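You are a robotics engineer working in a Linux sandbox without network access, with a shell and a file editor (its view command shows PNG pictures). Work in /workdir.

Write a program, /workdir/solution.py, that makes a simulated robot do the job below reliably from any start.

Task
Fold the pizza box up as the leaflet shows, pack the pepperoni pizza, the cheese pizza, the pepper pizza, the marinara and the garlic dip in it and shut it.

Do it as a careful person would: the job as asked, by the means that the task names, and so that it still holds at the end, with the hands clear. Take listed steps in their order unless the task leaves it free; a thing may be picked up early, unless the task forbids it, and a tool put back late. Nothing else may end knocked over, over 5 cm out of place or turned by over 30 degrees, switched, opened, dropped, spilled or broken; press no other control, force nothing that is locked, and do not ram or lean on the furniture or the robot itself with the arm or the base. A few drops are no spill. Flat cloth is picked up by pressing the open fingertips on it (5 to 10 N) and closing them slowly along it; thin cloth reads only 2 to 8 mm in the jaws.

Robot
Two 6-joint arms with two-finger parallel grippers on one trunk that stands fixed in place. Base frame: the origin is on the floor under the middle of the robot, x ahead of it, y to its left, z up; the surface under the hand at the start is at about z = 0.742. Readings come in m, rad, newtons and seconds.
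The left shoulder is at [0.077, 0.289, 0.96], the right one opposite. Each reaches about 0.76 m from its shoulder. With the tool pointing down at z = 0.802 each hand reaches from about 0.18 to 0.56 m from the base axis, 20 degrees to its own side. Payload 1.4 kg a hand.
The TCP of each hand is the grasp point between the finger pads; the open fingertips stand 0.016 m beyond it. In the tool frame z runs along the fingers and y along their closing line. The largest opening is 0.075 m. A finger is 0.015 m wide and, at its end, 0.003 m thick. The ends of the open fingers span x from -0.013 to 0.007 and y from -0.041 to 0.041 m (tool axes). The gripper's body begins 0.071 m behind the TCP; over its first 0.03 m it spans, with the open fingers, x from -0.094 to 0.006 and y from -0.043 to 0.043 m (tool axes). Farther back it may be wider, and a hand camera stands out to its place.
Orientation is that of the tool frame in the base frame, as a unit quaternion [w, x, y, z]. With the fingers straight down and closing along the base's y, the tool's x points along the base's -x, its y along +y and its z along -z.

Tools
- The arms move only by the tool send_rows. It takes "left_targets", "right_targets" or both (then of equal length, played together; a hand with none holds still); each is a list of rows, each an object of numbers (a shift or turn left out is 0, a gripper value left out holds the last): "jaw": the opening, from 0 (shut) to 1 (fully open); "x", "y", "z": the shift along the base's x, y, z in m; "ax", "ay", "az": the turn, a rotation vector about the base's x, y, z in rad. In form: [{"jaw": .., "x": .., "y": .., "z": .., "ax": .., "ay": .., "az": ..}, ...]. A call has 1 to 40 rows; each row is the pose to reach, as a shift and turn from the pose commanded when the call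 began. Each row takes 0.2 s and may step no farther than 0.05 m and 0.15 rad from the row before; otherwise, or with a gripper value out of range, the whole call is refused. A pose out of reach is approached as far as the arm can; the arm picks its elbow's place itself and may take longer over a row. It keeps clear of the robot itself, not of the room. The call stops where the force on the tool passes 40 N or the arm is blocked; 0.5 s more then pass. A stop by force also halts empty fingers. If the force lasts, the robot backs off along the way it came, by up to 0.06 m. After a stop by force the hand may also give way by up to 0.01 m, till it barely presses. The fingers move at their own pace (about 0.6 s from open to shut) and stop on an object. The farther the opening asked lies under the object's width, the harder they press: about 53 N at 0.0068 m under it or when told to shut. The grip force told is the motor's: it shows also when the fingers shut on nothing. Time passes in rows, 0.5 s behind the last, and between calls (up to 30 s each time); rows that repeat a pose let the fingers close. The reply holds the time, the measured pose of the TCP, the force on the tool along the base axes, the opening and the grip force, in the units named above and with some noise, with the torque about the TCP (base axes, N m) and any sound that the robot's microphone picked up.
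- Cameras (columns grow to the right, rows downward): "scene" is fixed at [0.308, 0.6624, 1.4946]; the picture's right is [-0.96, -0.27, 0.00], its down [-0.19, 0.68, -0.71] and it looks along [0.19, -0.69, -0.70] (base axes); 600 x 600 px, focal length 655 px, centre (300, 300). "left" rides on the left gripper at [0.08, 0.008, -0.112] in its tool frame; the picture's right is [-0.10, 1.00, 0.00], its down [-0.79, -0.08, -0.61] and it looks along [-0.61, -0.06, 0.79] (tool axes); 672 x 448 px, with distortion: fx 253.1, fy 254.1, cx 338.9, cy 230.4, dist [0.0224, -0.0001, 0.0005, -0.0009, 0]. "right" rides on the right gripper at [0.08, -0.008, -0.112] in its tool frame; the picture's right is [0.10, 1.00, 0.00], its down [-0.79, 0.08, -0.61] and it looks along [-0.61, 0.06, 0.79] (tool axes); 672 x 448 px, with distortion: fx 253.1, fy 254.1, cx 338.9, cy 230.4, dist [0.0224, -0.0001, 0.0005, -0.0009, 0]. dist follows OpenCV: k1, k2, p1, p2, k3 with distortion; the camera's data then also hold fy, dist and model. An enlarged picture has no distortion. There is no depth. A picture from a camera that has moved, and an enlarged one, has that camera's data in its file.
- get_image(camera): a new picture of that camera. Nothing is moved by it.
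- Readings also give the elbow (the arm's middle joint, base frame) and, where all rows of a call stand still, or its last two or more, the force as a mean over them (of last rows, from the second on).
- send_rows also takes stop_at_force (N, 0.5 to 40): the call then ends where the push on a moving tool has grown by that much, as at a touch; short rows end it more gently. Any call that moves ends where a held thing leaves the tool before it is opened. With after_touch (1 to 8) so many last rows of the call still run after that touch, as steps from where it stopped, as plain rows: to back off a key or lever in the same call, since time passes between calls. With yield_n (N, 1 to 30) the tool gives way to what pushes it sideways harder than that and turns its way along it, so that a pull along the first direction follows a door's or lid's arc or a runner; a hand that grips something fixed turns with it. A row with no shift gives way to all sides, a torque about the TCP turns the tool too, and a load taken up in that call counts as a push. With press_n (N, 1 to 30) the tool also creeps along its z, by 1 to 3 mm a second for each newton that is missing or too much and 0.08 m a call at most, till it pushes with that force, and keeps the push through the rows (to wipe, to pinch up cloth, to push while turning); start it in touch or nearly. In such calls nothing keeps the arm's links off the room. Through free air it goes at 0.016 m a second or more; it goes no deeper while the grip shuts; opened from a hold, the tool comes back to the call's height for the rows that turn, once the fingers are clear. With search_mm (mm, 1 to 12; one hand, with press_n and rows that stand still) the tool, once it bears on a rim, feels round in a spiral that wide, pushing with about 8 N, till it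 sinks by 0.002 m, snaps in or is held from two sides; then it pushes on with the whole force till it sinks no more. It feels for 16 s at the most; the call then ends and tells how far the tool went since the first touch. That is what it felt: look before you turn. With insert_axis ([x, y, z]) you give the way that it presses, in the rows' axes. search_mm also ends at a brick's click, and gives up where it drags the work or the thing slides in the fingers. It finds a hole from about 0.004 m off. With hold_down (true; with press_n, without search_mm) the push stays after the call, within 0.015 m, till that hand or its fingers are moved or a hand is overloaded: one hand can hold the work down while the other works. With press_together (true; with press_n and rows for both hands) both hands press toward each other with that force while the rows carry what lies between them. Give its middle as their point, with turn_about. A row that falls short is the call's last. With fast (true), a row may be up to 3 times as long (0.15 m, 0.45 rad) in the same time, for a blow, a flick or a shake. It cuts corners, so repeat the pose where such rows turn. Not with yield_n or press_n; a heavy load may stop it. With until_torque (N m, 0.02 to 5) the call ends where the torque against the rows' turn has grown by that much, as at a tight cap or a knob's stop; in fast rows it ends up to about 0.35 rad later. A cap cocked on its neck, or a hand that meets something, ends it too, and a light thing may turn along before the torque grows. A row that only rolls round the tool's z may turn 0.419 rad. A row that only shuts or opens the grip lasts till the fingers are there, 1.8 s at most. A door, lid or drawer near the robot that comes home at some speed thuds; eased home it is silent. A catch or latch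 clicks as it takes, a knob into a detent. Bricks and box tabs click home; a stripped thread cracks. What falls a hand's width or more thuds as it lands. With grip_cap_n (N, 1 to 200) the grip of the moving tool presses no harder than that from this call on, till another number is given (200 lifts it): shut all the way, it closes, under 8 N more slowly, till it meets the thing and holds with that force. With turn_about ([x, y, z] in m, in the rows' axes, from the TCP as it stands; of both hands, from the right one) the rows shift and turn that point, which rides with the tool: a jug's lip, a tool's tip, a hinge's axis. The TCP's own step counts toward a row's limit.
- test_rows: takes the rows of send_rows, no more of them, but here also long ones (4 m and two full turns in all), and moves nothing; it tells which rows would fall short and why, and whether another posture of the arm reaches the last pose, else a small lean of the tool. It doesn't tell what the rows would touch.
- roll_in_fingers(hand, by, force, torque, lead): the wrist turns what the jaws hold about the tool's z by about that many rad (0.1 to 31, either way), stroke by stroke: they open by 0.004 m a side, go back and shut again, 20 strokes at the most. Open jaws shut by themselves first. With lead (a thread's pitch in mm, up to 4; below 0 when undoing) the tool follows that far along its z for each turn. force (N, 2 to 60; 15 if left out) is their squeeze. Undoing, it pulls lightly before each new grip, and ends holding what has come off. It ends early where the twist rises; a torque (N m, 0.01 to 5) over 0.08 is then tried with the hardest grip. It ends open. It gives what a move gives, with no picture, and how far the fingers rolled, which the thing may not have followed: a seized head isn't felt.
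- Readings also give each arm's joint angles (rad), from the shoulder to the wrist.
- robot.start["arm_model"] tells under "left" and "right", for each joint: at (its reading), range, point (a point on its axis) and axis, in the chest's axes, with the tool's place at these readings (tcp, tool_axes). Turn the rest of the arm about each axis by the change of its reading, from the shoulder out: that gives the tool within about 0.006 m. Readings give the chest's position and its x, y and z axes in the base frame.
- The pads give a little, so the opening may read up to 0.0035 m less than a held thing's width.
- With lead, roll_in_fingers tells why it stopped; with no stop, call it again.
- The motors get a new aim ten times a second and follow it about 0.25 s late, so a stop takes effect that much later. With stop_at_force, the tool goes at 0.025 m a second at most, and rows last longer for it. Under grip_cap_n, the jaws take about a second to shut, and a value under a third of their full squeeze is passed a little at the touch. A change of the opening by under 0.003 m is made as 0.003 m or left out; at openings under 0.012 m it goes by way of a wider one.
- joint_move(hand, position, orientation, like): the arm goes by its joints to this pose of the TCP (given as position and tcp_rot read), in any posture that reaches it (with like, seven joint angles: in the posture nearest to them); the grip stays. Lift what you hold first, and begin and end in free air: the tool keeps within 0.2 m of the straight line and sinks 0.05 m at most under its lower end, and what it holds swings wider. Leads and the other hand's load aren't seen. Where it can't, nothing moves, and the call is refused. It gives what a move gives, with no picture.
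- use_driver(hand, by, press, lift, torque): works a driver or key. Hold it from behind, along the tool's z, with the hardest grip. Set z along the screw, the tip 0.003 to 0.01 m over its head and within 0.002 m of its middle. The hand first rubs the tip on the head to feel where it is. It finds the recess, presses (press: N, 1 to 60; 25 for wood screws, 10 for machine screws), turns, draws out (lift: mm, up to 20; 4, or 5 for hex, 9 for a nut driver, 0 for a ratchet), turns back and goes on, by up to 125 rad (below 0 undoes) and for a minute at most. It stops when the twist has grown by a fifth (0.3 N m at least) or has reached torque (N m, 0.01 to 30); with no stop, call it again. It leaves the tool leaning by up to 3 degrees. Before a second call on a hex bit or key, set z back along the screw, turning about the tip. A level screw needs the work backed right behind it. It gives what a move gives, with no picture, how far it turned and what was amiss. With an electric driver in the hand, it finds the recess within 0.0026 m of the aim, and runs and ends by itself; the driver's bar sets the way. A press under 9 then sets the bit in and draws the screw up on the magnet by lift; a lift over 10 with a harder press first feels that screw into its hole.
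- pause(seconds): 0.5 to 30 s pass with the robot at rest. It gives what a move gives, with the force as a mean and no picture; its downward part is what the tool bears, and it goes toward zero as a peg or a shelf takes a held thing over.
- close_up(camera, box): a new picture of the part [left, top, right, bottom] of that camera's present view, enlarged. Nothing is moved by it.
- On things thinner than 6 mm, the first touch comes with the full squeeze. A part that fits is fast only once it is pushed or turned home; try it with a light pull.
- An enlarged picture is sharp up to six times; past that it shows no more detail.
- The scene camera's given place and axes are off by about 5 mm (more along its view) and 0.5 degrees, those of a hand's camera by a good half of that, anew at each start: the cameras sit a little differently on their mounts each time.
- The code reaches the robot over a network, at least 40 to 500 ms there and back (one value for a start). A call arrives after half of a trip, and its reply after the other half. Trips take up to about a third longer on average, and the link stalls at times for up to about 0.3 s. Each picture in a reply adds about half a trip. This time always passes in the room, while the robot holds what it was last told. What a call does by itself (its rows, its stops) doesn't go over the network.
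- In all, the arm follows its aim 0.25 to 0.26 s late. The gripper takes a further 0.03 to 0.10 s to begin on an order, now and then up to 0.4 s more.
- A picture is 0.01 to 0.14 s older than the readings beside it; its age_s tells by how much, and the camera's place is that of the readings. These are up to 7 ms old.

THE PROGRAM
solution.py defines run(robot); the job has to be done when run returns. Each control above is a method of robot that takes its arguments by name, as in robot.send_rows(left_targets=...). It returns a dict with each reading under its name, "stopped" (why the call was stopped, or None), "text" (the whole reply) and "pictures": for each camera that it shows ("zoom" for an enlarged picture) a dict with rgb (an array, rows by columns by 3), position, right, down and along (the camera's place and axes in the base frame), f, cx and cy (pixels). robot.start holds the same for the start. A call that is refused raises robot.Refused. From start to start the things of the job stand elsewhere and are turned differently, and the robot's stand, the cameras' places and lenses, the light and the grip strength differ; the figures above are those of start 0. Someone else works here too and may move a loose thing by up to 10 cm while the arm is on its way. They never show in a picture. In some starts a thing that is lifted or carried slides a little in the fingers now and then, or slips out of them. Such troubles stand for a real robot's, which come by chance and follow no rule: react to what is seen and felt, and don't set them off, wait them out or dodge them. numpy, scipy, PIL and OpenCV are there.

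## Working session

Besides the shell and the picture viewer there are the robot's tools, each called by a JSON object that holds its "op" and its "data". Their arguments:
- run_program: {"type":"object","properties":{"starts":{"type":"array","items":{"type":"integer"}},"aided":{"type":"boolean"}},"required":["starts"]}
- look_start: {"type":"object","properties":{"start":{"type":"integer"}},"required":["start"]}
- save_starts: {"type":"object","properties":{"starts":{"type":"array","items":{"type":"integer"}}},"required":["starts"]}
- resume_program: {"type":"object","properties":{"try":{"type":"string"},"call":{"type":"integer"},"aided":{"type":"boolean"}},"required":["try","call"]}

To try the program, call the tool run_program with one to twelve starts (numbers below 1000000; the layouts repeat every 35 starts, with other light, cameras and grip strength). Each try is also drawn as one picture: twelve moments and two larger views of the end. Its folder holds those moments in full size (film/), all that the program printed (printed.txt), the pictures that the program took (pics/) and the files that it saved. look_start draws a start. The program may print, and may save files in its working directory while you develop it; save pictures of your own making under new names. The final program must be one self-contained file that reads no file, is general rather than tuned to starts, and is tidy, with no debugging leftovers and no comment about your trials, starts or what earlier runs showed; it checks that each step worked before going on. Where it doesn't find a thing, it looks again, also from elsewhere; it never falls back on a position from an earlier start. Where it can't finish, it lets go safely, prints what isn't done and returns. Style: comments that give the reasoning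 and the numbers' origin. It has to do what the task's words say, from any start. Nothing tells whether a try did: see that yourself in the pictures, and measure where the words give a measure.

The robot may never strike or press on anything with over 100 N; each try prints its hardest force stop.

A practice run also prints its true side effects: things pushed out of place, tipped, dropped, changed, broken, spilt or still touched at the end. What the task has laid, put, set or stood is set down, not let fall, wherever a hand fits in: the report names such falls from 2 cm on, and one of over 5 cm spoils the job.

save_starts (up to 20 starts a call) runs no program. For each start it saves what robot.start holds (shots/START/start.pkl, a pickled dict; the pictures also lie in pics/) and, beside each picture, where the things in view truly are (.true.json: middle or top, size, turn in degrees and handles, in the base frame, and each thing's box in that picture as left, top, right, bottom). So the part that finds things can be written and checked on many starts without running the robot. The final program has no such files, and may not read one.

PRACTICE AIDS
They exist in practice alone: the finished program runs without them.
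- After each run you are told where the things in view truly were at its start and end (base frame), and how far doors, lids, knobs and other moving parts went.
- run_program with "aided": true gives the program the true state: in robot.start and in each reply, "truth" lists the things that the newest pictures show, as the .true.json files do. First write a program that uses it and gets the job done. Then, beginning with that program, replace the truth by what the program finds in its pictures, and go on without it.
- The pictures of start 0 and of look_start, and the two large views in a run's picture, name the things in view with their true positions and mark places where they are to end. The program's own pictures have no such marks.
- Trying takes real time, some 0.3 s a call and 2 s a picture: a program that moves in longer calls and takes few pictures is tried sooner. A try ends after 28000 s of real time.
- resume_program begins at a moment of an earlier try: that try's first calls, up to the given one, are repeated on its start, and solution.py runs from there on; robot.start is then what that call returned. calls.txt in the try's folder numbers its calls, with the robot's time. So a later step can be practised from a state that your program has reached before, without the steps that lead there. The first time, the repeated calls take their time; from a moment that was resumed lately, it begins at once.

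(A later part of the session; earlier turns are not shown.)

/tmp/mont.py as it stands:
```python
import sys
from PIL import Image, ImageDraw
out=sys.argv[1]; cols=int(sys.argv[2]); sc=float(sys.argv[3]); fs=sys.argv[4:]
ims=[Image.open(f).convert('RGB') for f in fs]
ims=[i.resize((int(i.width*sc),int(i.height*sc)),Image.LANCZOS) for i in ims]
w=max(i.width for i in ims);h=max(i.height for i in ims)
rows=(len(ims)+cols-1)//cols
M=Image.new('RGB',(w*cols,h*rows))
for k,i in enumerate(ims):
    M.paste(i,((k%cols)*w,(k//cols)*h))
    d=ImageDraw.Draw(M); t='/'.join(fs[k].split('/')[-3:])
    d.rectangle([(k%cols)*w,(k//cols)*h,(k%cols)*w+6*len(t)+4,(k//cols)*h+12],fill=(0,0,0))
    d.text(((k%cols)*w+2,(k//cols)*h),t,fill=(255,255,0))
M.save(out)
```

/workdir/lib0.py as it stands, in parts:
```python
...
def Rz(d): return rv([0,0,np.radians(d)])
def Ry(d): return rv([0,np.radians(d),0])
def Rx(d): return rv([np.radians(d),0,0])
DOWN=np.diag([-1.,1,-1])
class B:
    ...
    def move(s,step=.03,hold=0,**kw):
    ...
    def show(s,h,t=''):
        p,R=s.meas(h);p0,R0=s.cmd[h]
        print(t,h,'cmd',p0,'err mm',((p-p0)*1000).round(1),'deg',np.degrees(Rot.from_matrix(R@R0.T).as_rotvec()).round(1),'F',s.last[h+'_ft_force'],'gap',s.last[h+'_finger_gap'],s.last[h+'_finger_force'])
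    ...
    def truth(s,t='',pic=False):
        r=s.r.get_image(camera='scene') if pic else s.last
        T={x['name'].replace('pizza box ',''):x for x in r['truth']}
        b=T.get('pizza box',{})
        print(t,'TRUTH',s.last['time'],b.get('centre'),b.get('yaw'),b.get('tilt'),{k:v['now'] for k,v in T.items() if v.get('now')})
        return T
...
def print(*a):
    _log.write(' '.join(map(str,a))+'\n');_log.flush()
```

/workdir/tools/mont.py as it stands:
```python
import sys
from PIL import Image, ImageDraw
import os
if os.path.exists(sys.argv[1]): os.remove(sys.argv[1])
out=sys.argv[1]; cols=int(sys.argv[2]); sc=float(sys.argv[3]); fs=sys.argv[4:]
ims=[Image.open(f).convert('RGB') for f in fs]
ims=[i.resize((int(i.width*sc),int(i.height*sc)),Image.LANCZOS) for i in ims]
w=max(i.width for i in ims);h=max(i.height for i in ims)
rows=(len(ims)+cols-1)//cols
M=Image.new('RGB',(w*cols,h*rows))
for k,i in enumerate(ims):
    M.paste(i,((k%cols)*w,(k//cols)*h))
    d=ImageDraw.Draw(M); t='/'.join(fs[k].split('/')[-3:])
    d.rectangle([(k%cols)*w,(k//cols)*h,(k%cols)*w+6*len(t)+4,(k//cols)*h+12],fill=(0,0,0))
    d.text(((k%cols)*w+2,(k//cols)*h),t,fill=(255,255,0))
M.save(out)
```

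View /workdir/v/m.png

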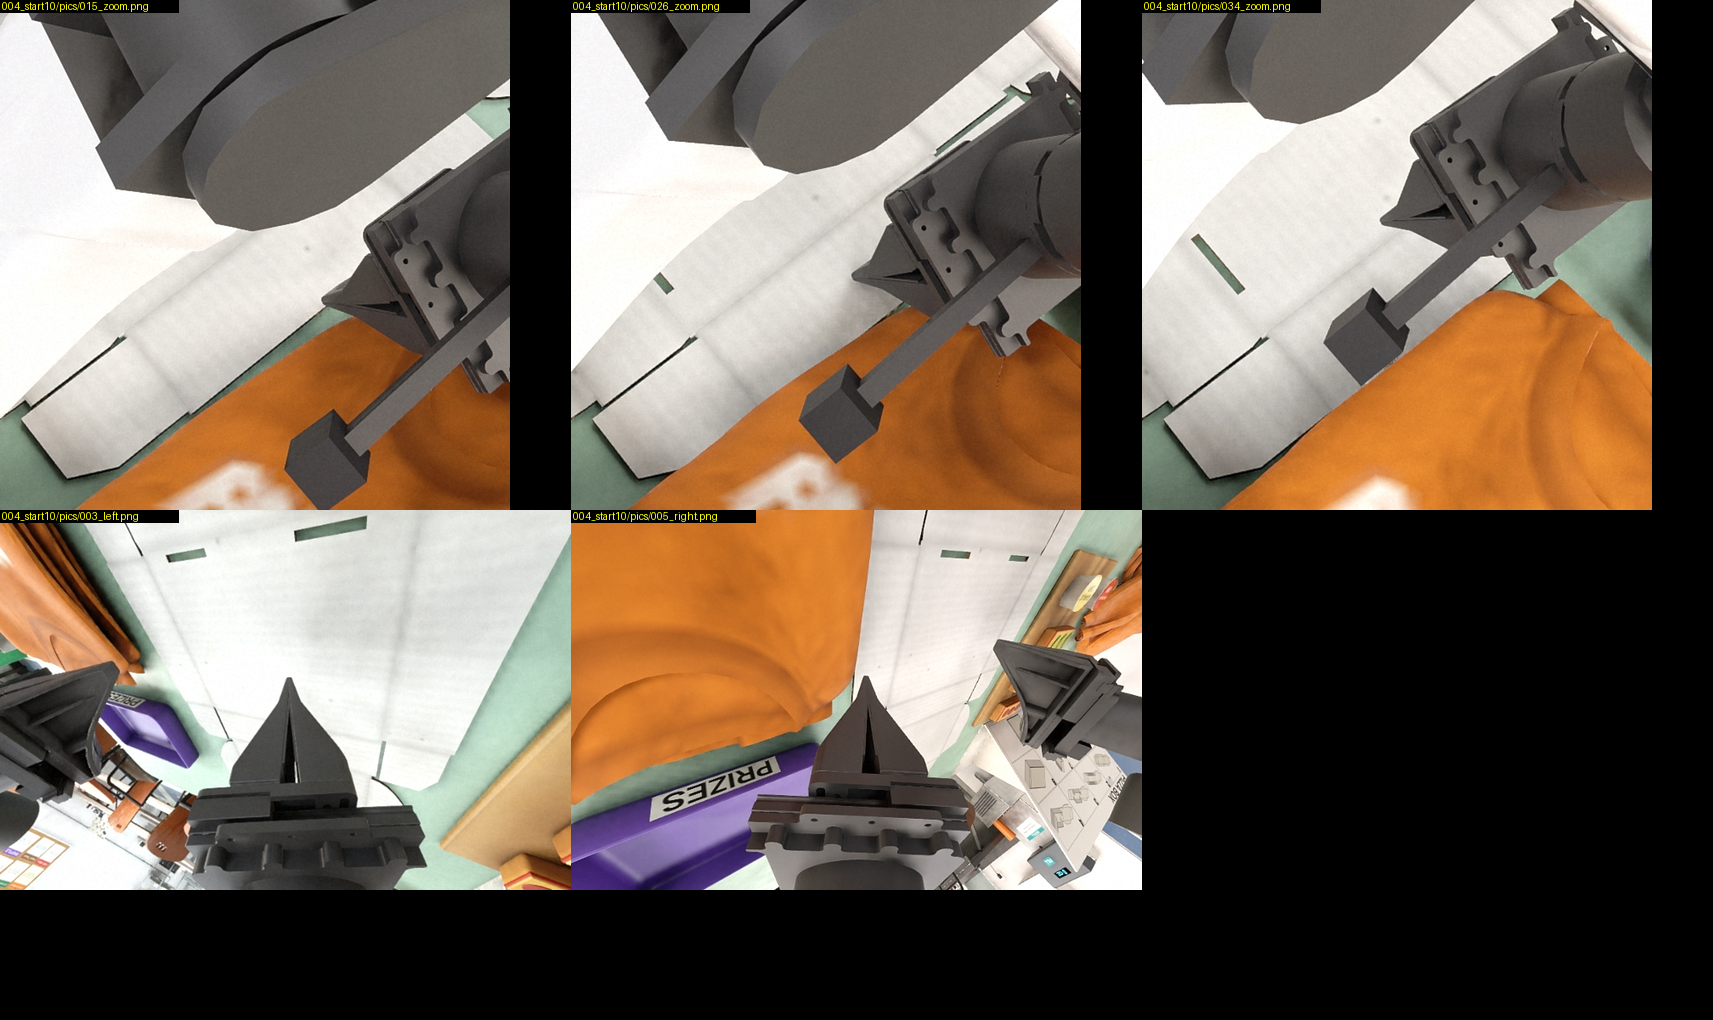

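```bash
cd /workdir
cat lib0.py > solution.py; cat >> solution.py <<'E'
def run(robot):
    b=B(robot)
    T=b.truth()
    c=np.array(T['pizza box']['centre'])-[0,0,.0015];Rb=Rz(T['pizza box']['yaw']+90)
    def tip(x,y,z,R,j):
        R=Rb@R@DOWN
        return (c+Rb@[x/1e3,y/1e3,z/1e3]-R@[0,0,.016],R,j)
    rng=np.random.default_rng(0);D=[]
    park={'left':([.3,.38,.95],DOWN,1),'right':([.22,-.5,.95],DOWN,1)}
    b.move(**park,hold=2)
    D.append(('scene',robot.get_image(camera='scene'),b.last,None))
    for h,s in(('left',-1),('right',1)):
        for i in range(16):
            R=Rx(s*rng.uniform(10 if h=='left' else -10,35))@Ry(rng.uniform(-30,0))@Rz(rng.uniform(-50,50)+s*20)
            b.move(**{h:tip(rng.uniform(-110,40),-s*rng.uniform(-20,100),rng.uniform(70,150),R,(1,0,.5)[i%3])},hold=3);b.show(h)
            D.append((h,robot.get_image(camera=h),b.last,b.cmd[h]))
        b.move(**park)
    pickle.dump((D,robot.start),open('cal.pkl','wb'))
E
cat > src/01_geom.py <<'E'
import cv2
import numpy as np
from scipy.spatial.transform import Rotation

# Lengths are in millimetres and angles in degrees throughout, except for joint angles and
# rotation vectors (rad). Poses are 4 x 4 matrices. Only the calls to the robot use metres.

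HANDS = ("left", "right")


def turn(vector):
    return Rotation.from_rotvec(vector).as_matrix()


def rotvec(matrix):
    return Rotation.from_matrix(matrix).as_rotvec()


def rx(degrees):
    return turn([np.radians(degrees), 0, 0])


def ry(degrees):
    return turn([0, np.radians(degrees), 0])


def rz(degrees):
    return turn([0, 0, np.radians(degrees)])


def sin(degrees):
    return np.sin(np.radians(degrees))


def cos(degrees):
    return np.cos(np.radians(degrees))


def unit(vector):
    vector = np.asarray(vector, float)
    return vector / np.maximum(np.linalg.norm(vector, axis=-1, keepdims=True), 1e-9)


def pose(position=(0, 0, 0), rotation=np.eye(3)):
    matrix = np.eye(4)
    matrix[:3, :3], matrix[:3, 3] = rotation, position
    return matrix


def inverse(matrix):
    return pose(-matrix[:3, 3] @ matrix[:3, :3], matrix[:3, :3].T)


def apply(matrix, points):
    return np.asarray(points, float) @ matrix[:3, :3].T + matrix[:3, 3]


def about(point, vector):
    """The turn by a rotation vector about an axis through a point."""
    rotation = turn(vector)
    return pose(point - rotation @ point, rotation)


def between(first, last, share):
    swing = rotvec(last[:3, :3] @ first[:3, :3].T)
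    return pose(first[:3, 3] + share * (last[:3, 3] - first[:3, 3]), turn(share * swing) @ first[:3, :3])


def read_pose(reading, hand):
    w, x, y, z = reading[hand + "_tcp_rot"]
    return pose(1000 * np.array(reading[hand + "_position"]), Rotation.from_quat([x, y, z, w]).as_matrix())

E
cat > src/02_box.py <<'E'

# ---------------------------------------------------------------------------------------------
# The box. Its frame lies in the middle of the base, half way through the card, with x toward
# the lid and y to the left. The outlines are those of the flat blank, measured from above.
# ---------------------------------------------------------------------------------------------

CARD = 3.0
HALF_X, HALF_Y = 76.5, 91.5    # the creases round the base
WALL = 49.5                    # from a wall's crease to its upper edge
EAR_X = 73.5                   # the ears' creases


def mirrored(half):
    return half + [(x, -y) for x, y in reversed(half)]


def blank_panels():
    """name: (parent, a point of the crease, the crease's axis, convex outline)."""
    panels = {
        "base": (None, (0, 0), (0, 0), mirrored([(76.5, 91.5), (-76.5, 91.5)])),
        "front": ("base", (-76.5, 0), (0, 1), mirrored([(-76.5, 93.2), (-125.8, 93.2)])),
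        "top": ("front", (-125.8, 0), (0, 1), mirrored([(-125.8, 89), (-132.5, 89)])),
        "inner": ("top", (-132.5, 0), (0, 1), mirrored([(-132.5, 89), (-179.3, 86)])),
        "back": ("base", (76.5, 0), (0, -1), mirrored([(126, 92), (76.5, 92)])),
        "lid": ("back", (126, 0), (0, -1), mirrored([(270, 88), (126, 88)])),
        "lip": ("lid", (270, 0), (0, -1), mirrored([(313, 70.5), (270, 83.3)])),
    }
    for side, s in (("left", 1), ("right", -1)):
        ear = [(73.5, 95.3), (132, 95.3), (132, 129.2), (112, 139.2), (73.5, 139.2)]
        flap = [(134, 88), (136, 96.5), (141, 104), (149.5, 111.7), (163, 120.6), (179, 128.7),
                (248.5, 128.7), (265.5, 88)]
        panels[side] = ("base", (0, s * 91.5), (s, 0),
                        [(75, s * 91.5), (75, s * 141.2), (-75, s * 141.2), (-75, s * 91.5)])
        panels[side + " back ear"] = (side, (73.5, 0), (0, -1), [(x, s * y) for x, y in ear])
        panels[side + " front ear"] = (side, (-73.5, 0), (0, 1), [(-x, s * y) for x, y in ear])
        panels[side + " flap"] = ("lid", (0, s * 86.7), (s, 0), [(x, s * y) for x, y in flap])
    return panels


PANELS = blank_panels()
CREASES = [name for name in PANELS if name != "base"]


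def panel_poses(angles):
    """For each panel, the motion that takes it from the flat blank to the folded box."""
    poses = {"base": np.eye(4)}
    for name in CREASES:
        parent, point, axis, _ = PANELS[name]
        poses[name] = poses[parent] @ about(np.r_[point, 0.0], np.radians(angles[name]) * np.r_[axis, 0.0])
    return poses


def sides_of(outline):
    """Start, end and outward normal of each side of a convex outline."""
    start = np.array(outline, float)
    end = np.roll(start, -1, 0)
    normal = unit((end - start)[:, ::-1] * [1, -1])
    normal *= np.sign(np.sum(normal * (start - start.mean(0)), 1))[:, None]
    return start, end, normal


PANEL_SIDES = {name: sides_of(panel[3]) for name, panel in PANELS.items()}


def outside(name, points):
    """How far points of the blank's plane lie outside a panel (below 0 inside it)."""
    start, _, normal = PANEL_SIDES[name]
    return (points[..., :2] @ normal.T - np.sum(start * normal, 1)).max(-1)


def cut_edges(spacing=4.0):
    """Points along the blank's cut edges: their panel, place and outward normal."""
    found = []
    for name in PANELS:
        sides = list(zip(*PANEL_SIDES[name]))
        for s in (1, -1):
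            if name == "base":
                start, end, normal = sides_of([(-72, s * 32), (-67.3, s * 32), (-67.3, s * 69), (-72, s * 69)])
                sides += zip(start, end, -normal)
        for start, end, normal in sides:
            count = max(1, int(np.linalg.norm(end - start) / spacing))
            for share in (np.arange(count) + 0.5) / count:
                point = start + share * (end - start)
                if any(outside(other, point + 0.5 * normal) < 0 for other in PANELS if other != name):
                    continue
                if name == "inner" and normal[0] < -0.9 and 33 < abs(point[1]) < 68:
                    point = point + 3 * normal    # the two tabs
                found.append((list(PANELS).index(name), np.r_[point, 0], np.r_[normal, 0]))
    return [np.array(column) for column in zip(*found)]


EDGE_PANEL, EDGE_POINT, EDGE_NORMAL = cut_edges()

E
```

```text
(no output)
```

{"op": "run_program", "data": {"starts": [10,17,3], "aided": true}}

```text
start 10: the program ran to its end; ended at 104 s after 68 calls; force stops 0; side effects: none; picture: runs/005_start10/film.png
truly, at the start (base frame, m): pizza box middle [0.381, -0.158, 0.737], turned -94.0 degrees; pepperoni pizza middle [0.582, 0.08, 0.753], turned -96.0 degrees; pizza box inside top [0.383, -0.158, 0.738], turned -94.0 degrees; cheese pizza middle [0.509, 0.088, 0.753], turned -94.0 degrees; pepper pizza middle [0.435, 0.096, 0.753], turned -97.0 degrees; marinara middle [0.368, 0.144, 0.754], turned -96.0 degrees; garlic dip middle [0.359, 0.065, 0.754], turned -96.0 degrees; orange t-shirt middle [0.399, 0.347, 0.762], its own corners (two of the hem, then the upper outer ends) [[0.416, 0.289, 0.741], [0.373, 0.32, 0.737], [0.434, 0.352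, 0.736], [0.254, 0.362, 0.742]], the middle of its top edge [0.366, 0.391, 0.737], 20% lying open; pizza box left front ear middle [0.286, -0.036, 0.737], turned to -0.0 degrees (shut 90.0, open 0.0); pizza box wall top middle [0.252, -0.15, 0.737], turned to -0.0 degrees (shut 90.0, open 0.0); pizza box front wall middle [0.28, -0.152, 0.737], turned to -0.0 degrees (shut 90.0, open 0.0); pizza box inner wall middle [0.225, -0.148, 0.737], turned to 0.0 degrees (shut 90.0, open 0.0); wooden serving board middle [0.468, 0.093, 0.739], turned -96.0 degrees; pizza box left side middle [0.388, -0.042, 0.737], turned to 0.0 degrees (shut 90.0, open 0.0); pizza box right front ear middle [0.271, -0.268, 0.737], turned to -0.0 degrees (shut 90.0, open 0.0); yo-yo middle [0.592, 0.209, 0.751], turned -96.0 degrees
truly, at the end (base frame, m): pizza box middle [0.381, -0.158, 0.737], turned -94.0 degrees; pepperoni pizza middle [0.582, 0.08, 0.753], turned -96.0 degrees; pizza box inside top [0.383, -0.158, 0.738], turned -94.0 degrees; cheese pizza middle [0.509, 0.088, 0.753], turned -94.0 degrees; pepper pizza middle [0.435, 0.096, 0.753], turned -97.0 degrees; marinara middle [0.368, 0.144, 0.754], turned -96.0 degrees; garlic dip middle [0.359, 0.065, 0.754], turned -96.0 degrees; folded orange t-shirt middle [0.286, -0.413, 0.766], turned -95.0 degrees; orange t-shirt middle [0.399, 0.347, 0.762], its own corners (two of the hem, then the upper outer ends) [[0.416, 0.289, 0.741], [0.373, 0.32, 0.737], [0.434, 0.352, 0.736], [0.254, 0.362, 0.742]], the middle of its top edge [0.366, 0.391, 0.737], 20% lying open; folded orange t-shirt middle [0.283, -0.421, 0.746], turned -98.0 degrees; pizza box right front ear middle [0.271, -0.268, 0.737], turned to -0.0 degrees (shut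 90.0, open 0.0); pizza box right side middle [0.374, -0.274, 0.737], turned to 0.0 degrees (shut 90.0, open 0.0); prize tray middle [0.504, -0.43, 0.75], turned -96.0 degrees; crayons middle [0.594, 0.315, 0.745], turned -90.0 degrees; pizza box right back ear middle [0.474, -0.28, 0.737], turned to 0.0 degrees (shut 90.0, open 0.0); yo-yo middle [0.592, 0.209, 0.751], turned -96.0 degrees
truly, parts that move: pizza box left front ear turns from 90 (shut) to 0 (open) degrees: -0 at the start, -0 to -0 on the way, -0 at the end; pizza box wall top turns from 90 (shut) to 0 (open) degrees: -0 at the start, -0 to -0 on the way, -0 at the end; pizza box front wall turns from 90 (shut) to 0 (open) degrees: -0 at the start, -0 to -0 on the way, -0 at the end; pizza box inner wall turns from 90 (shut) to 0 (open) degrees: 0 at the start, 0 to 0 on the way, 0 at the end; pizza box left side turns from 90 (shut) to 0 (open) degrees: 0 at the start, 0 to 0 on the way, 0 at the end; pizza box right front ear turns from 90 (shut) to 0 (open) degrees: -0 at the start, -0 to -0 on the way, -0 at the end; pizza box right side turns from 90 (shut) to 0 (open) degrees: 0 at the start, 0 to 0 on the way, 0 at the end; pizza box right back ear turns from 90 (shut) to 0 (open) degrees: 0 at the start, 0 to 0 on the way, 0 at the end

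start 17: the program ran to its end; ended at 102 s after 68 calls; force stops 0; side effects: none; picture: runs/005_start17/film.png
truly, at the start (base frame, m): pizza box middle [0.345, -0.076, 0.744], turned -86.0 degrees; pepperoni pizza middle [0.644, 0.163, 0.76], turned -89.0 degrees; pizza box inside top [0.347, -0.076, 0.745], turned -86.0 degrees; cheese pizza middle [0.57, 0.162, 0.76], turned -87.0 degrees; pepper pizza middle [0.496, 0.161, 0.76], turned -90.0 degrees; marinara middle [0.423, 0.2, 0.761], turned -89.0 degrees; garlic dip middle [0.424, 0.12, 0.761], turned -89.0 degrees; pizza box front wall middle [0.244, -0.084, 0.744], turned to -0.0 degrees (shut 90.0, open 0.0); pizza box wall top middle [0.216, -0.086, 0.744], turned to -0.0 degrees (shut 90.0, open 0.0); pizza box inner wall middle [0.189, -0.088, 0.744], turned to -0.0 degrees (shut 90.0, open 0.0); pizza box right front ear middle [0.252, -0.199, 0.744], turned to -0.0 degrees (shut 90.0, open 0.0); pizza box left front ear middle [0.235, 0.032, 0.744], turned to -0.0 degrees (shut 90.0, open 0.0); pizza box right side middle [0.354, -0.192, 0.744], turned to 0.0 degrees (shut 90.0, open 0.0); pizza box left side middle [0.337, 0.04, 0.744], turned to 0.0 degrees (shut 90.0, open 0.0); pizza box back wall middle [0.446, -0.069, 0.744], turned to -0.0 degrees (shut 90.0, open 0.0); orange t-shirt middle [0.429, 0.405, 0.769], its own corners (two of the hem, then the upper outer ends) [[0.453, 0.35, 0.748], [0.406, 0.376, 0.744], [0.463, 0.415, 0.743], [0.283, 0.403, 0.749]], the middle of its top edge [0.391, 0.445, 0.744], 20% lying open
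truly, at the end (base frame, m): pizza box middle [0.345, -0.076, 0.744], turned -86.0 degrees; pepperoni pizza middle [0.644, 0.163, 0.76], turned -89.0 degrees; pizza box inside top [0.347, -0.076, 0.745], turned -86.0 degrees; cheese pizza middle [0.57, 0.162, 0.76], turned -87.0 degrees; pepper pizza middle [0.496, 0.161, 0.76], turned -90.0 degrees; marinara middle [0.423, 0.2, 0.761], turned -89.0 degrees; garlic dip middle [0.424, 0.12, 0.761], turned -89.0 degrees; orange t-shirt middle [0.429, 0.405, 0.769], its own corners (two of the hem, then the upper outer ends) [[0.453, 0.35, 0.748], [0.406, 0.376, 0.744], [0.463, 0.415, 0.743], [0.283, 0.403, 0.749]], the middle of its top edge [0.391, 0.445, 0.744], 20% lying open; folded orange t-shirt middle [0.41, -0.363, 0.773], turned -88.0 degrees; folded orange t-shirt middle [0.408, -0.371, 0.752], turned -91.0 degrees; pizza box right front ear middle [0.252, -0.199, 0.744], turned to -0.0 degrees (shut 90.0, open 0.0); wooden serving board middle [0.529, 0.161, 0.746], turned -89.0 degrees; pizza box right side middle [0.354, -0.192, 0.744], turned to 0.0 degrees (shut 90.0, open 0.0); crayons middle [0.626, 0.397, 0.752], turned -83.0 degrees; yo-yo middle [0.638, 0.293, 0.758], turned -89.0 degrees; pizza box left side middle [0.337, 0.04, 0.744], turned to 0.0 degrees (shut 90.0, open 0.0)
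truly, parts that move: pizza box front wall turns from 90 (shut) to 0 (open) degrees: -0 at the start, -0 to -0 on the way, -0 at the end; pizza box wall top turns from 90 (shut) to 0 (open) degrees: -0 at the start, -0 to -0 on the way, -0 at the end; pizza box inner wall turns from 90 (shut) to 0 (open) degrees: -0 at the start, -0 to -0 on the way, -0 at the end; pizza box right front ear turns from 90 (shut) to 0 (open) degrees: -0 at the start, -0 to -0 on the way, -0 at the end; pizza box left front ear turns from 90 (shut) to 0 (open) degrees: -0 at the start, -0 to -0 on the way, -0 at the end; pizza box right side turns from 90 (shut) to 0 (open) degrees: 0 at the start, 0 to 0 on the way, 0 at the end; pizza box left side turns from 90 (shut) to 0 (open) degrees: 0 at the start, 0 to 0 on the way, 0 at the end; pizza box back wall turns from 90 (shut) to 0 (open) degrees: -0 at the start, -0 to -0 on the way, -0 at the end

start 3: the program ran to its end; ended at 114 s after 68 calls; force stops 0; side effects: none; picture: runs/005_start3/film.png
truly, at the start (base frame, m): pizza box middle [0.332, -0.103, 0.75], turned -89.0 degrees; pepperoni pizza middle [0.594, 0.15, 0.766], turned -93.0 degrees; pizza box inside top [0.333, -0.103, 0.752], turned -89.0 degrees; cheese pizza middle [0.521, 0.155, 0.766], turned -91.0 degrees; pepper pizza middle [0.447, 0.16, 0.766], turned -94.0 degrees; marinara middle [0.378, 0.204, 0.767], turned -94.0 degrees; garlic dip middle [0.372, 0.125, 0.767], turned -94.0 degrees; pizza box front wall middle [0.23, -0.105, 0.75], turned to -0.0 degrees (shut 90.0, open 0.0); pizza box wall top middle [0.203, -0.105, 0.75], turned to -0.0 degrees (shut 90.0, open 0.0); pizza box left front ear middle [0.227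, 0.011, 0.75], turned to -0.0 degrees (shut 90.0, open 0.0); pizza box left side middle [0.33, 0.013, 0.75], turned to 0.0 degrees (shut 90.0, open 0.0); pizza box inner wall middle [0.175, -0.106, 0.75], turned to 0.0 degrees (shut 90.0, open 0.0); pizza box right front ear middle [0.231, -0.221, 0.75], turned to -0.0 degrees (shut 90.0, open 0.0); pizza box right side middle [0.334, -0.219, 0.75], turned to 0.0 degrees (shut 90.0, open 0.0); pizza box back wall middle [0.433, -0.101, 0.75], turned to -0.0 degrees (shut 90.0, open 0.0); pizza box left back ear middle [0.43, 0.015, 0.75], turned to 0.0 degrees (shut 90.0, open 0.0)
truly, at the end (base frame, m): pizza box middle [0.332, -0.103, 0.75], turned -89.0 degrees; pepperoni pizza middle [0.594, 0.15, 0.766], turned -93.0 degrees; pizza box inside top [0.333, -0.103, 0.752], turned -89.0 degrees; cheese pizza middle [0.521, 0.155, 0.766], turned -91.0 degrees; pepper pizza middle [0.447, 0.16, 0.766], turned -94.0 degrees; marinara middle [0.378, 0.204, 0.767], turned -94.0 degrees; orange t-shirt middle [0.4, 0.408, 0.775], its own corners (two of the hem, then the upper outer ends) [[0.419, 0.351, 0.754], [0.374, 0.38, 0.75], [0.434, 0.415, 0.75], [0.254, 0.417, 0.756]], the middle of its top edge [0.364, 0.45, 0.75], 20% lying open; folded orange t-shirt middle [0.32, -0.356, 0.78], turned -93.0 degrees; folded orange t-shirt middle [0.318, -0.364, 0.759], turned -95.0 degrees; pizza box right front ear middle [0.231, -0.221, 0.75], turned to -0.0 degrees (shut 90.0, open 0.0); wooden serving board middle [0.48, 0.157, 0.753], turned -94.0 degrees; crayons middle [0.596, 0.385, 0.759], turned -88.0 degrees; pizza box right side middle [0.334, -0.219, 0.75], turned to 0.0 degrees (shut 90.0, open 0.0); yo-yo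 middle [0.598, 0.28, 0.765], turned -94.0 degrees; prize tray middle [0.539, -0.363, 0.764], turned -94.0 degrees; pizza box right back ear middle [0.434, -0.217, 0.75], turned to 0.0 degrees (shut 90.0, open 0.0)
truly, parts that move: pizza box front wall turns from 90 (shut) to 0 (open) degrees: -0 at the start, -0 to -0 on the way, -0 at the end; pizza box wall top turns from 90 (shut) to 0 (open) degrees: -0 at the start, -0 to -0 on the way, -0 at the end; pizza box left front ear turns from 90 (shut) to 0 (open) degrees: -0 at the start, -0 to -0 on the way, -0 at the end; pizza box left side turns from 90 (shut) to 0 (open) degrees: 0 at the start, 0 to 0 on the way, 0 at the end; pizza box inner wall turns from 90 (shut) to 0 (open) degrees: 0 at the start, 0 to 0 on the way, 0 at the end; pizza box right front ear turns from 90 (shut) to 0 (open) degrees: -0 at the start, -0 to -0 on the way, -0 at the end; pizza box right side turns from 90 (shut) to 0 (open) degrees: 0 at the start, 0 to 0 on the way, 0 at the end; pizza box back wall turns from 90 (shut) to 0 (open) degrees: -0 at the start, -0 to -0 on the way, -0 at the end
```

```bash
cd /workdir; ls runs; d=$(ls -d runs/* | tail -1); cut -c1-110 $d/log.txt | head -40;  python3 tools/mont.py v/m.png 4 0.6 $(ls runs/00[567]*/pics/*left.png | awk 'NR%7==3') $(ls runs/00[567]*/pics/*right.png | awk 'NR%6==3')
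```

```text
002_start4
003_start14
004_start10
005_start10
005_start17
005_start3
 TRUTH 0.0 [0.332, -0.103, 0.75] -89.0 0 {}
 left cmd [ 0.2171 -0.0209  0.9049] err mm [-2.5  5.4 -1.9] deg [0.4 0.8 0.4] F [-0.9, 0.6, -0.3] gap 0.0749 0
 left cmd [ 0.3585 -0.0179  0.8331] err mm [-0.  -0.6  2.8] deg [ 0.1 -1.  -0.5] F [-2.6, 1.1, 0.2] gap 0.0 42
 left cmd [ 0.239  -0.0137  0.8738] err mm [ 1.8  1.7 -3. ] deg [ 0.8  0.5 -0.3] F [0.4, -1.1, 0.4] gap 0.038 
 left cmd [ 0.2348 -0.0396  0.8848] err mm [0.1 1.7 0.6] deg [-0.3  0.3  0.4] F [-0.4, 0.2, 0.3] gap 0.0749 0.
 left cmd [ 0.3628 -0.0337  0.8842] err mm [ 0.1 -0.8  6.3] deg [ 0.1 -0.7 -0.3] F [0.4, -0.2, 1.4] gap 0.0 39
 left cmd [ 0.3243 -0.0531  0.8568] err mm [ 1.7 -0.9  6.5] deg [-0.6 -0.3  0.4] F [1.0, 0.2, 0.3] gap 0.038 0
 left cmd [ 0.2738 -0.0494  0.859 ] err mm [ 0.4 -0.9 -2.9] deg [ 0.4  0.1 -0.5] F [-0.1, -0.4, -0.6] gap 0.07
 left cmd [ 0.3499 -0.0891  0.882 ] err mm [-1.  4.  2.] deg [0.1 0.5 0.5] F [-1.1, 2.1, -0.1] gap 0.0 40.4
 left cmd [ 0.255  -0.0158  0.8388] err mm [ 0.5 -0.8 -2.1] deg [ 0.3 -0.4 -0.4] F [1.5, 0.8, -1.4] gap 0.038 
 left cmd [ 0.3343 -0.0907  0.8364] err mm [-0.1  2.4  2.3] deg [-0.2  0.4  0.5] F [-0.5, 1.2, 0.4] gap 0.0749
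 left cmd [ 0.3022 -0.0826  0.886 ] err mm [ 0.4  1.7 -9.2] deg [0.6 0.8 0.6] F [-0.2, 0.4, -0.5] gap 0.0 40.0
 left cmd [ 0.2363 -0.045   0.9081] err mm [ 0.2 -1.7 -3.8] deg [ 0.4 -0.3 -0.4] F [0.3, -1.3, 0.3] gap 0.038 
 left cmd [ 0.2844 -0.0437  0.913 ] err mm [-2.5  1.7  2. ] deg [ 0.2 -0.2 -0.3] F [-0.4, 1.0, 0.0] gap 0.0749
 left cmd [ 0.2912 -0.0517  0.8941] err mm [-0.7 -0.1 -3. ] deg [ 0.5  0.5 -0.3] F [1.1, -1.1, -0.7] gap 0.0 4
 left cmd [ 0.3596 -0.1032  0.8917] err mm [-2.6 -1.3  4.5] deg [-1.   0.1 -0.2] F [-2.3, 2.3, -0.9] gap 0.038
 left cmd [0.3494 0.0038 0.9085] err mm [ 1.4 -2.5 -2.7] deg [0.5 0.1 0.2] F [2.0, -1.3, 0.2] gap 0.0749 0.1
 right cmd [ 0.3458 -0.1394  0.8531] err mm [-1.4 -0.3  0.6] deg [ 0.4 -0.1 -0.8] F [-1.9, -1.1, 0.0] gap 0.07
 right cmd [ 0.3029 -0.1437  0.9073] err mm [ 0.2 -0.1 -1.4] deg [-0.6  0.1  0.5] F [0.6, 0.3, -0.2] gap 0.0 4
 right cmd [ 0.2252 -0.1689  0.8355] err mm [1.4 1.8 2. ] deg [ 0.8 -0.1 -0.9] F [0.6, 0.2, 1.3] gap 0.038 0.0
 right cmd [ 0.2294 -0.1921  0.838 ] err mm [0.7 0.7 0.4] deg [-0.5  0.2 -0.6] F [1.6, 1.0, 0.6] gap 0.0749 0.
 right cmd [ 0.3019 -0.1161  0.8531] err mm [-1.  -1.6 -1. ] deg [0.5 0.1 0. ] F [-0.7, -2.2, -0.4] gap 0.0 38
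 right cmd [ 0.26   -0.1619  0.8756] err mm [ 0.1 -0.5 -1.2] deg [-0.6  0.3  0.2] F [1.9, 1.0, 0.8] gap 0.038 
 right cmd [ 0.2818 -0.189   0.8826] err mm [-1.2 -0.5 -1.8] deg [-0.1 -0.  -0.2] F [-1.0, 0.2, 0.4] gap 0.074
 right cmd [ 0.3075 -0.1935  0.8428] err mm [1.3 0.4 2.6] deg [-0.  -0.2 -0.2] F [-0.4, 0.7, 0.5] gap 0.0 41.1
 right cmd [ 0.3452 -0.1349  0.9007] err mm [-1.1 -1.   0.5] deg [ 0.4 -0.4 -0.1] F [-2.2, -1.2, -0.1] gap 0.0
 right cmd [ 0.3149 -0.1137  0.8896] err mm [ 0.2  0.5 -0.5] deg [0.1 0.7 0.4] F [1.3, 0.7, -0.2] gap 0.0749 0
 right cmd [ 0.2245 -0.1383  0.865 ] err mm [-0.4  1.   1.6] deg [-0.2  0.2 -0.5] F [0.4, 0.8, 0.7] gap 0.0 39
 right cmd [ 0.2684 -0.1198  0.9032] err mm [-1.  -1.1  0.4] deg [ 0.3 -0.8 -0.2] F [-0.9, -0.7, 0.0] gap 0.03
 right cmd [ 0.3676 -0.128   0.8466] err mm [2.2 0.6 4.1] deg [-0.4 -0.8  0.4] F [-1.0, -0.6, 0.3] gap 0.0749 
 right cmd [ 0.3659 -0.2014  0.8922] err mm [-2.8 -0.2 -6.8] deg [-0.7  0.9 -0.3] F [-0.4, -0.2, -0.9] gap 0.0
 right cmd [ 0.3176 -0.1761  0.8448] err mm [-0.2  0.7 -0.6] deg [0.2 0.4 0.2] F [1.3, -1.0, -0.2] gap 0.038 0
 right cmd [ 0.3081 -0.1089  0.8764] err mm [-1.2 -0.7  0.3] deg [ 0.7 -0.3 -0.6] F [-1.0, -0.3, -0.7] gap 0.0
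```

View /workdir/v/m.png

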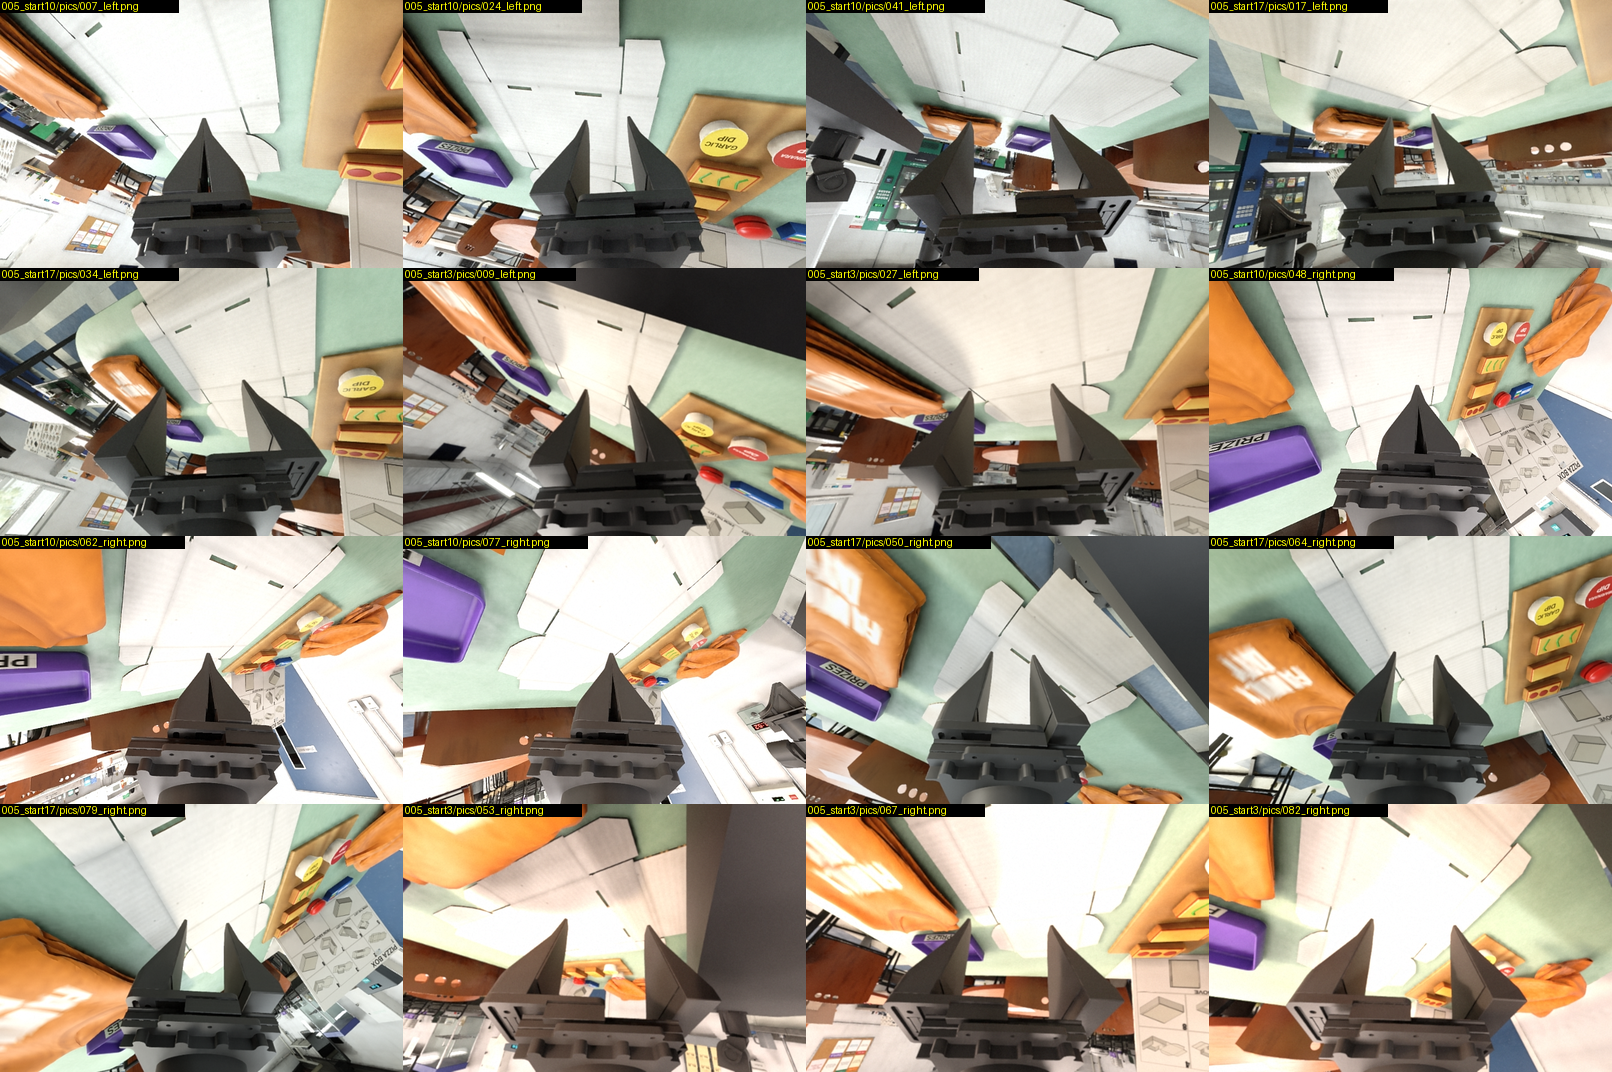

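```bash
cd /workdir; cat > tools/fit0.py <<'E'
exec(open('/workdir/src/01_geom.py').read()+open('/workdir/src/02_box.py').read())
from scipy.spatial import cKDTree
import pickle,sys
np.set_printoptions(precision=1,suppress=True,linewidth=200)
class View:
    def __init__(s,p):
        s.rgb=np.asarray(p['rgb']);s.f=np.array([p['f'],p.get('fy',p['f'])]);s.c=np.array([p['cx'],p['cy']])-.5;s.d=p.get('dist',[0]*5)
        u,_,vt=np.linalg.svd(np.c_[p['right'],p['down'],p['along']]);s.pose=pose(1000*np.array(p['position']),u@vt)
        im=cv2.GaussianBlur(s.rgb.astype('f4'),(0,0),.8)
        c=im.min(2)-1.0*np.maximum(im[...,1]-(im[...,0]+im[...,2])/2,0)
        c=np.log(np.maximum(c,0)+60)
        gx,gy=cv2.Sobel(c,-1,1,0)/8,cv2.Sobel(c,-1,0,1)/8
        e=cv2.Canny((gx*1e4).astype('i2'),(gy*1e4).astype('i2'),150,300,L2gradient=True)
        v,u=np.nonzero(e);m=np.hypot(gx,gy);n=-unit(np.c_[gx[v,u],gy[v,u]]);P=np.c_[u,v].astype(float)
        from scipy.ndimage import map_coordinates as mc
        a,b,cc=[mc(m,(P+k*n)[:,::-1].T,order=1,mode='nearest') for k in(-1,0,1)]
        P+=n*np.clip(.5*(a-cc)/np.minimum(a-2*b+cc,-1e-6),-.7,.7)[:,None]
        s.P,s.n=P,n;s.tree=cKDTree(np.c_[P,25*n])
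    def proj(s,X):
        z=np.maximum(X[...,2:],1);p=X[...,:2]/z;r=np.minimum((p**2).sum(-1,keepdims=True),4);k1,k2,p1,p2,_=s.d
        t=np.array([p2,p1])
        return (p*(1+k1*r+k2*r*r+2*(p@t)[...,None])+r*t)*s.f+s.c
def grip(uv,h):
    u,v=uv.T;c=338 if h=='left' else 342
    return (v>185)&(abs(u-c)<90+(v-185)*1.)&(abs(u-c)<210)
def pts(V,T,h):
    P=EDGE_POINT+[0,0,1.5];X=apply(T,P);uv=V.proj(X)
    t=np.cross([0,0,1],EDGE_NORMAL);d=V.proj(apply(T,P+t))-uv;o=V.proj(apply(T,P+EDGE_NORMAL))-uv
    n=unit(d[:,::-1]*[1,-1]);n*=np.sign((n*o).sum(1))[:,None]
    ok=(X[:,2]>30)&(uv>3).all(1)&(uv<np.array(V.rgb.shape[1::-1])-3).all(1)
    if h!='scene': ok&=~grip(uv,h)
    return X[ok],uv[ok],n[ok],np.minimum(np.linalg.norm(d,axis=1)[ok],1)
def icp(V,T,h,sig=(12,8,6,4,3,2,1.5,1,1,1)):
    for s in sig:
        X,uv,n,w0=pts(V,T,h);d,i=V.tree.query(np.c_[uv,25*n]);r=((V.P[i]-uv)*n).sum(1)
        w=w0/(1+(r/s)**2)**2*(d<3*s+5)
        G=np.stack([((V.proj(X+e*.1)-uv)*n).sum(1)*10 for e in np.eye(3)],1)
        J=np.c_[G,np.cross(X,G)]
        x=np.linalg.solve(J.T@(J*w[:,None])+s*s*np.diag([.1]*3+[3000]*3),J.T@(w*r))
        T=pose(x[:3],turn(x[3:]))@T
    return T,(w.sum()/w0.sum()),w.sum(),(J.T@(J*w[:,None]))
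def search(V,T,h):
    best=[]
    for a in np.arange(-9,9.1,1.5):
        for b in np.arange(-9,9.1,1.5):
            T1=pose((0,0,0),rx(a)@ry(b))@T;X,uv,n,w=pts(V,T1,h);d,i=V.tree.query(np.c_[uv,25*n][::2],distance_upper_bound=20)
            best.append(((np.minimum(d,15)*w[::2]).sum()/w[::2].sum(),a,b,T1))
    best.sort(key=lambda x:x[0])
    return max((icp(V,b[3],h) for b in best[:6]),key=lambda x:x[1])
if __name__=='__main__':
  out={}
  for st in (10,17,3):
    D,S=pickle.load(open(f'runs/005_start{st}/cal.pkl','rb'))
    tr={t['name']:t for t in S['truth']};b=tr['pizza box'];W=pose(1000*np.array(b['centre']),rz(b['yaw']+90))
    for k,(h,pic,rd,cmd) in enumerate(D):
        V=View(pic['pictures'][h]);T,q,n,H=search(V,inverse(V.pose)@W,h)
        C=W@inverse(T)
        out[st,k]=(h,C,V.pose,rd,q,H,S['arm_model'],cmd)
        if st==10:print(st,k,h,round(q,2),int(n),C[:3,3]-V.pose[:3,3],np.degrees(rotvec(C[:3,:3]@V.pose[:3,:3].T)))
        im=V.rgb[...,::-1].copy()
        for p in pts(V,T,h)[1]: cv2.circle(im,(int(p[0]*8),int(p[1]*8)),6,(0,0,255),-1,cv2.LINE_AA,3)
        cv2.imwrite(f'v/f{st}_{k:02}.png',im)
  pickle.dump(out,open('v/cal_fit.pkl','wb'))
E
time python3 tools/fit0.py; python3 tools/mont.py v/m.png 3 0.9 v/f10_{05,20}.png v/f17_{08,22}.png v/f3_{04,30}.png
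```

```text
10 0 scene 0.48 174 [-6.7 -3.   8.4] [-0.1 -0.1 -0.5]
10 1 left 0.87 228 [ 8.2  4.  -1.2] [ 2.  -0.9 -2.8]
10 2 left 0.67 84 [ 7.8  4.2 -0.5] [ 1.4 -0.3 -3.1]
10 3 left 0.77 147 [ 6.   9.6 -5. ] [ 2.2 -0.8 -2.9]
10 4 left 0.87 220 [ 8.1  3.4 -2. ] [ 1.7 -0.6 -2.8]
10 5 left 0.95 114 [ 2.1  6.3 -4.7] [ 1.4 -0.7 -3.2]
10 6 left 0.79 182 [ 8.4  4.6 -1.5] [ 1.7 -0.8 -2.7]
10 7 left 0.83 148 [ 2.7  7.  -5.2] [ 0.8 -0.5 -3.3]
10 8 left 0.88 173 [ 8.2  6.4 -2.5] [ 1.7 -0.6 -2.8]
10 9 left 0.76 147 [ 4.8  8.  -4.8] [ 0.7 -0.1 -3.2]
10 10 left 0.85 145 [ 8.   7.5 -2.9] [ 2.  -0.3 -2.8]
10 11 left 0.83 183 [ 8.5  4.  -2.7] [ 2.1 -0.5 -2.8]
10 12 left 0.87 215 [ 6.   3.5 -4.1] [ 1.  -0.5 -3.1]
10 13 left 0.87 176 [ 4.4  4.5 -3.9] [ 0.7 -0.8 -3.1]
10 14 left 0.89 141 [ 3.3  6.9 -5.1] [ 1.5 -1.  -3. ]
10 15 left 0.95 132 [ 6.3  6.2 -5.5] [ 1.1 -0.5 -2.8]
10 16 left 0.83 230 [ 6.7 -0.4 -0.7] [ 0.6 -1.1 -2.8]
10 17 right 0.87 236 [ 6.7 -6.4  5.2] [ 0.5  1.8 -0.9]
10 18 right 0.9 158 [ 1.8 -6.   5.6] [ 0.9  1.5 -0.3]
10 19 right 0.87 133 [ 4.  -4.3  7.8] [ 0.   1.9 -0.8]
10 20 right 0.86 220 [ 3.  -3.4  2.7] [ 0.5  1.6 -0.1]
10 21 right 0.89 192 [ 5.2 -6.6  4.7] [-0.1  2.  -0.3]
10 22 right 0.8 145 [-1.1 -4.8  3.4] [0.8 1.5 0.2]
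10 23 right 0.89 148 [-0.2 -4.5  4.6] [ 1.2  1.3 -0.2]
10 24 right 0.82 134 [ 0.1 -4.4  3.3] [ 1.   1.3 -0.2]
10 25 right 0.93 158 [ 1.  -7.9  7.6] [ 1.   1.6 -0.7]
10 26 right 0.93 145 [ 0.2 -6.7  7.1] [ 0.4  2.3 -0.5]
10 27 right 0.86 211 [ 2.  -6.2  1.8] [-0.1  1.7  0.2]
10 28 right 0.88 216 [ 4.5 -6.7  4.9] [ 0.3  1.7 -0.7]
10 29 right 0.92 132 [ 1.4 -7.5  4.6] [0.7 1.6 0. ]
10 30 right 0.84 176 [ 2.5 -4.9  3.9] [ 1.1  1.4 -0.5]
10 31 right 0.89 119 [-1.3 -5.7  4. ] [ 1.1  1.4 -0.2]
10 32 right 0.88 182 [ 4.5 -7.2  6.6] [ 0.4  1.8 -0.7]
real	0m12.899s
user	0m12.970s
sys	0m0.224s
```

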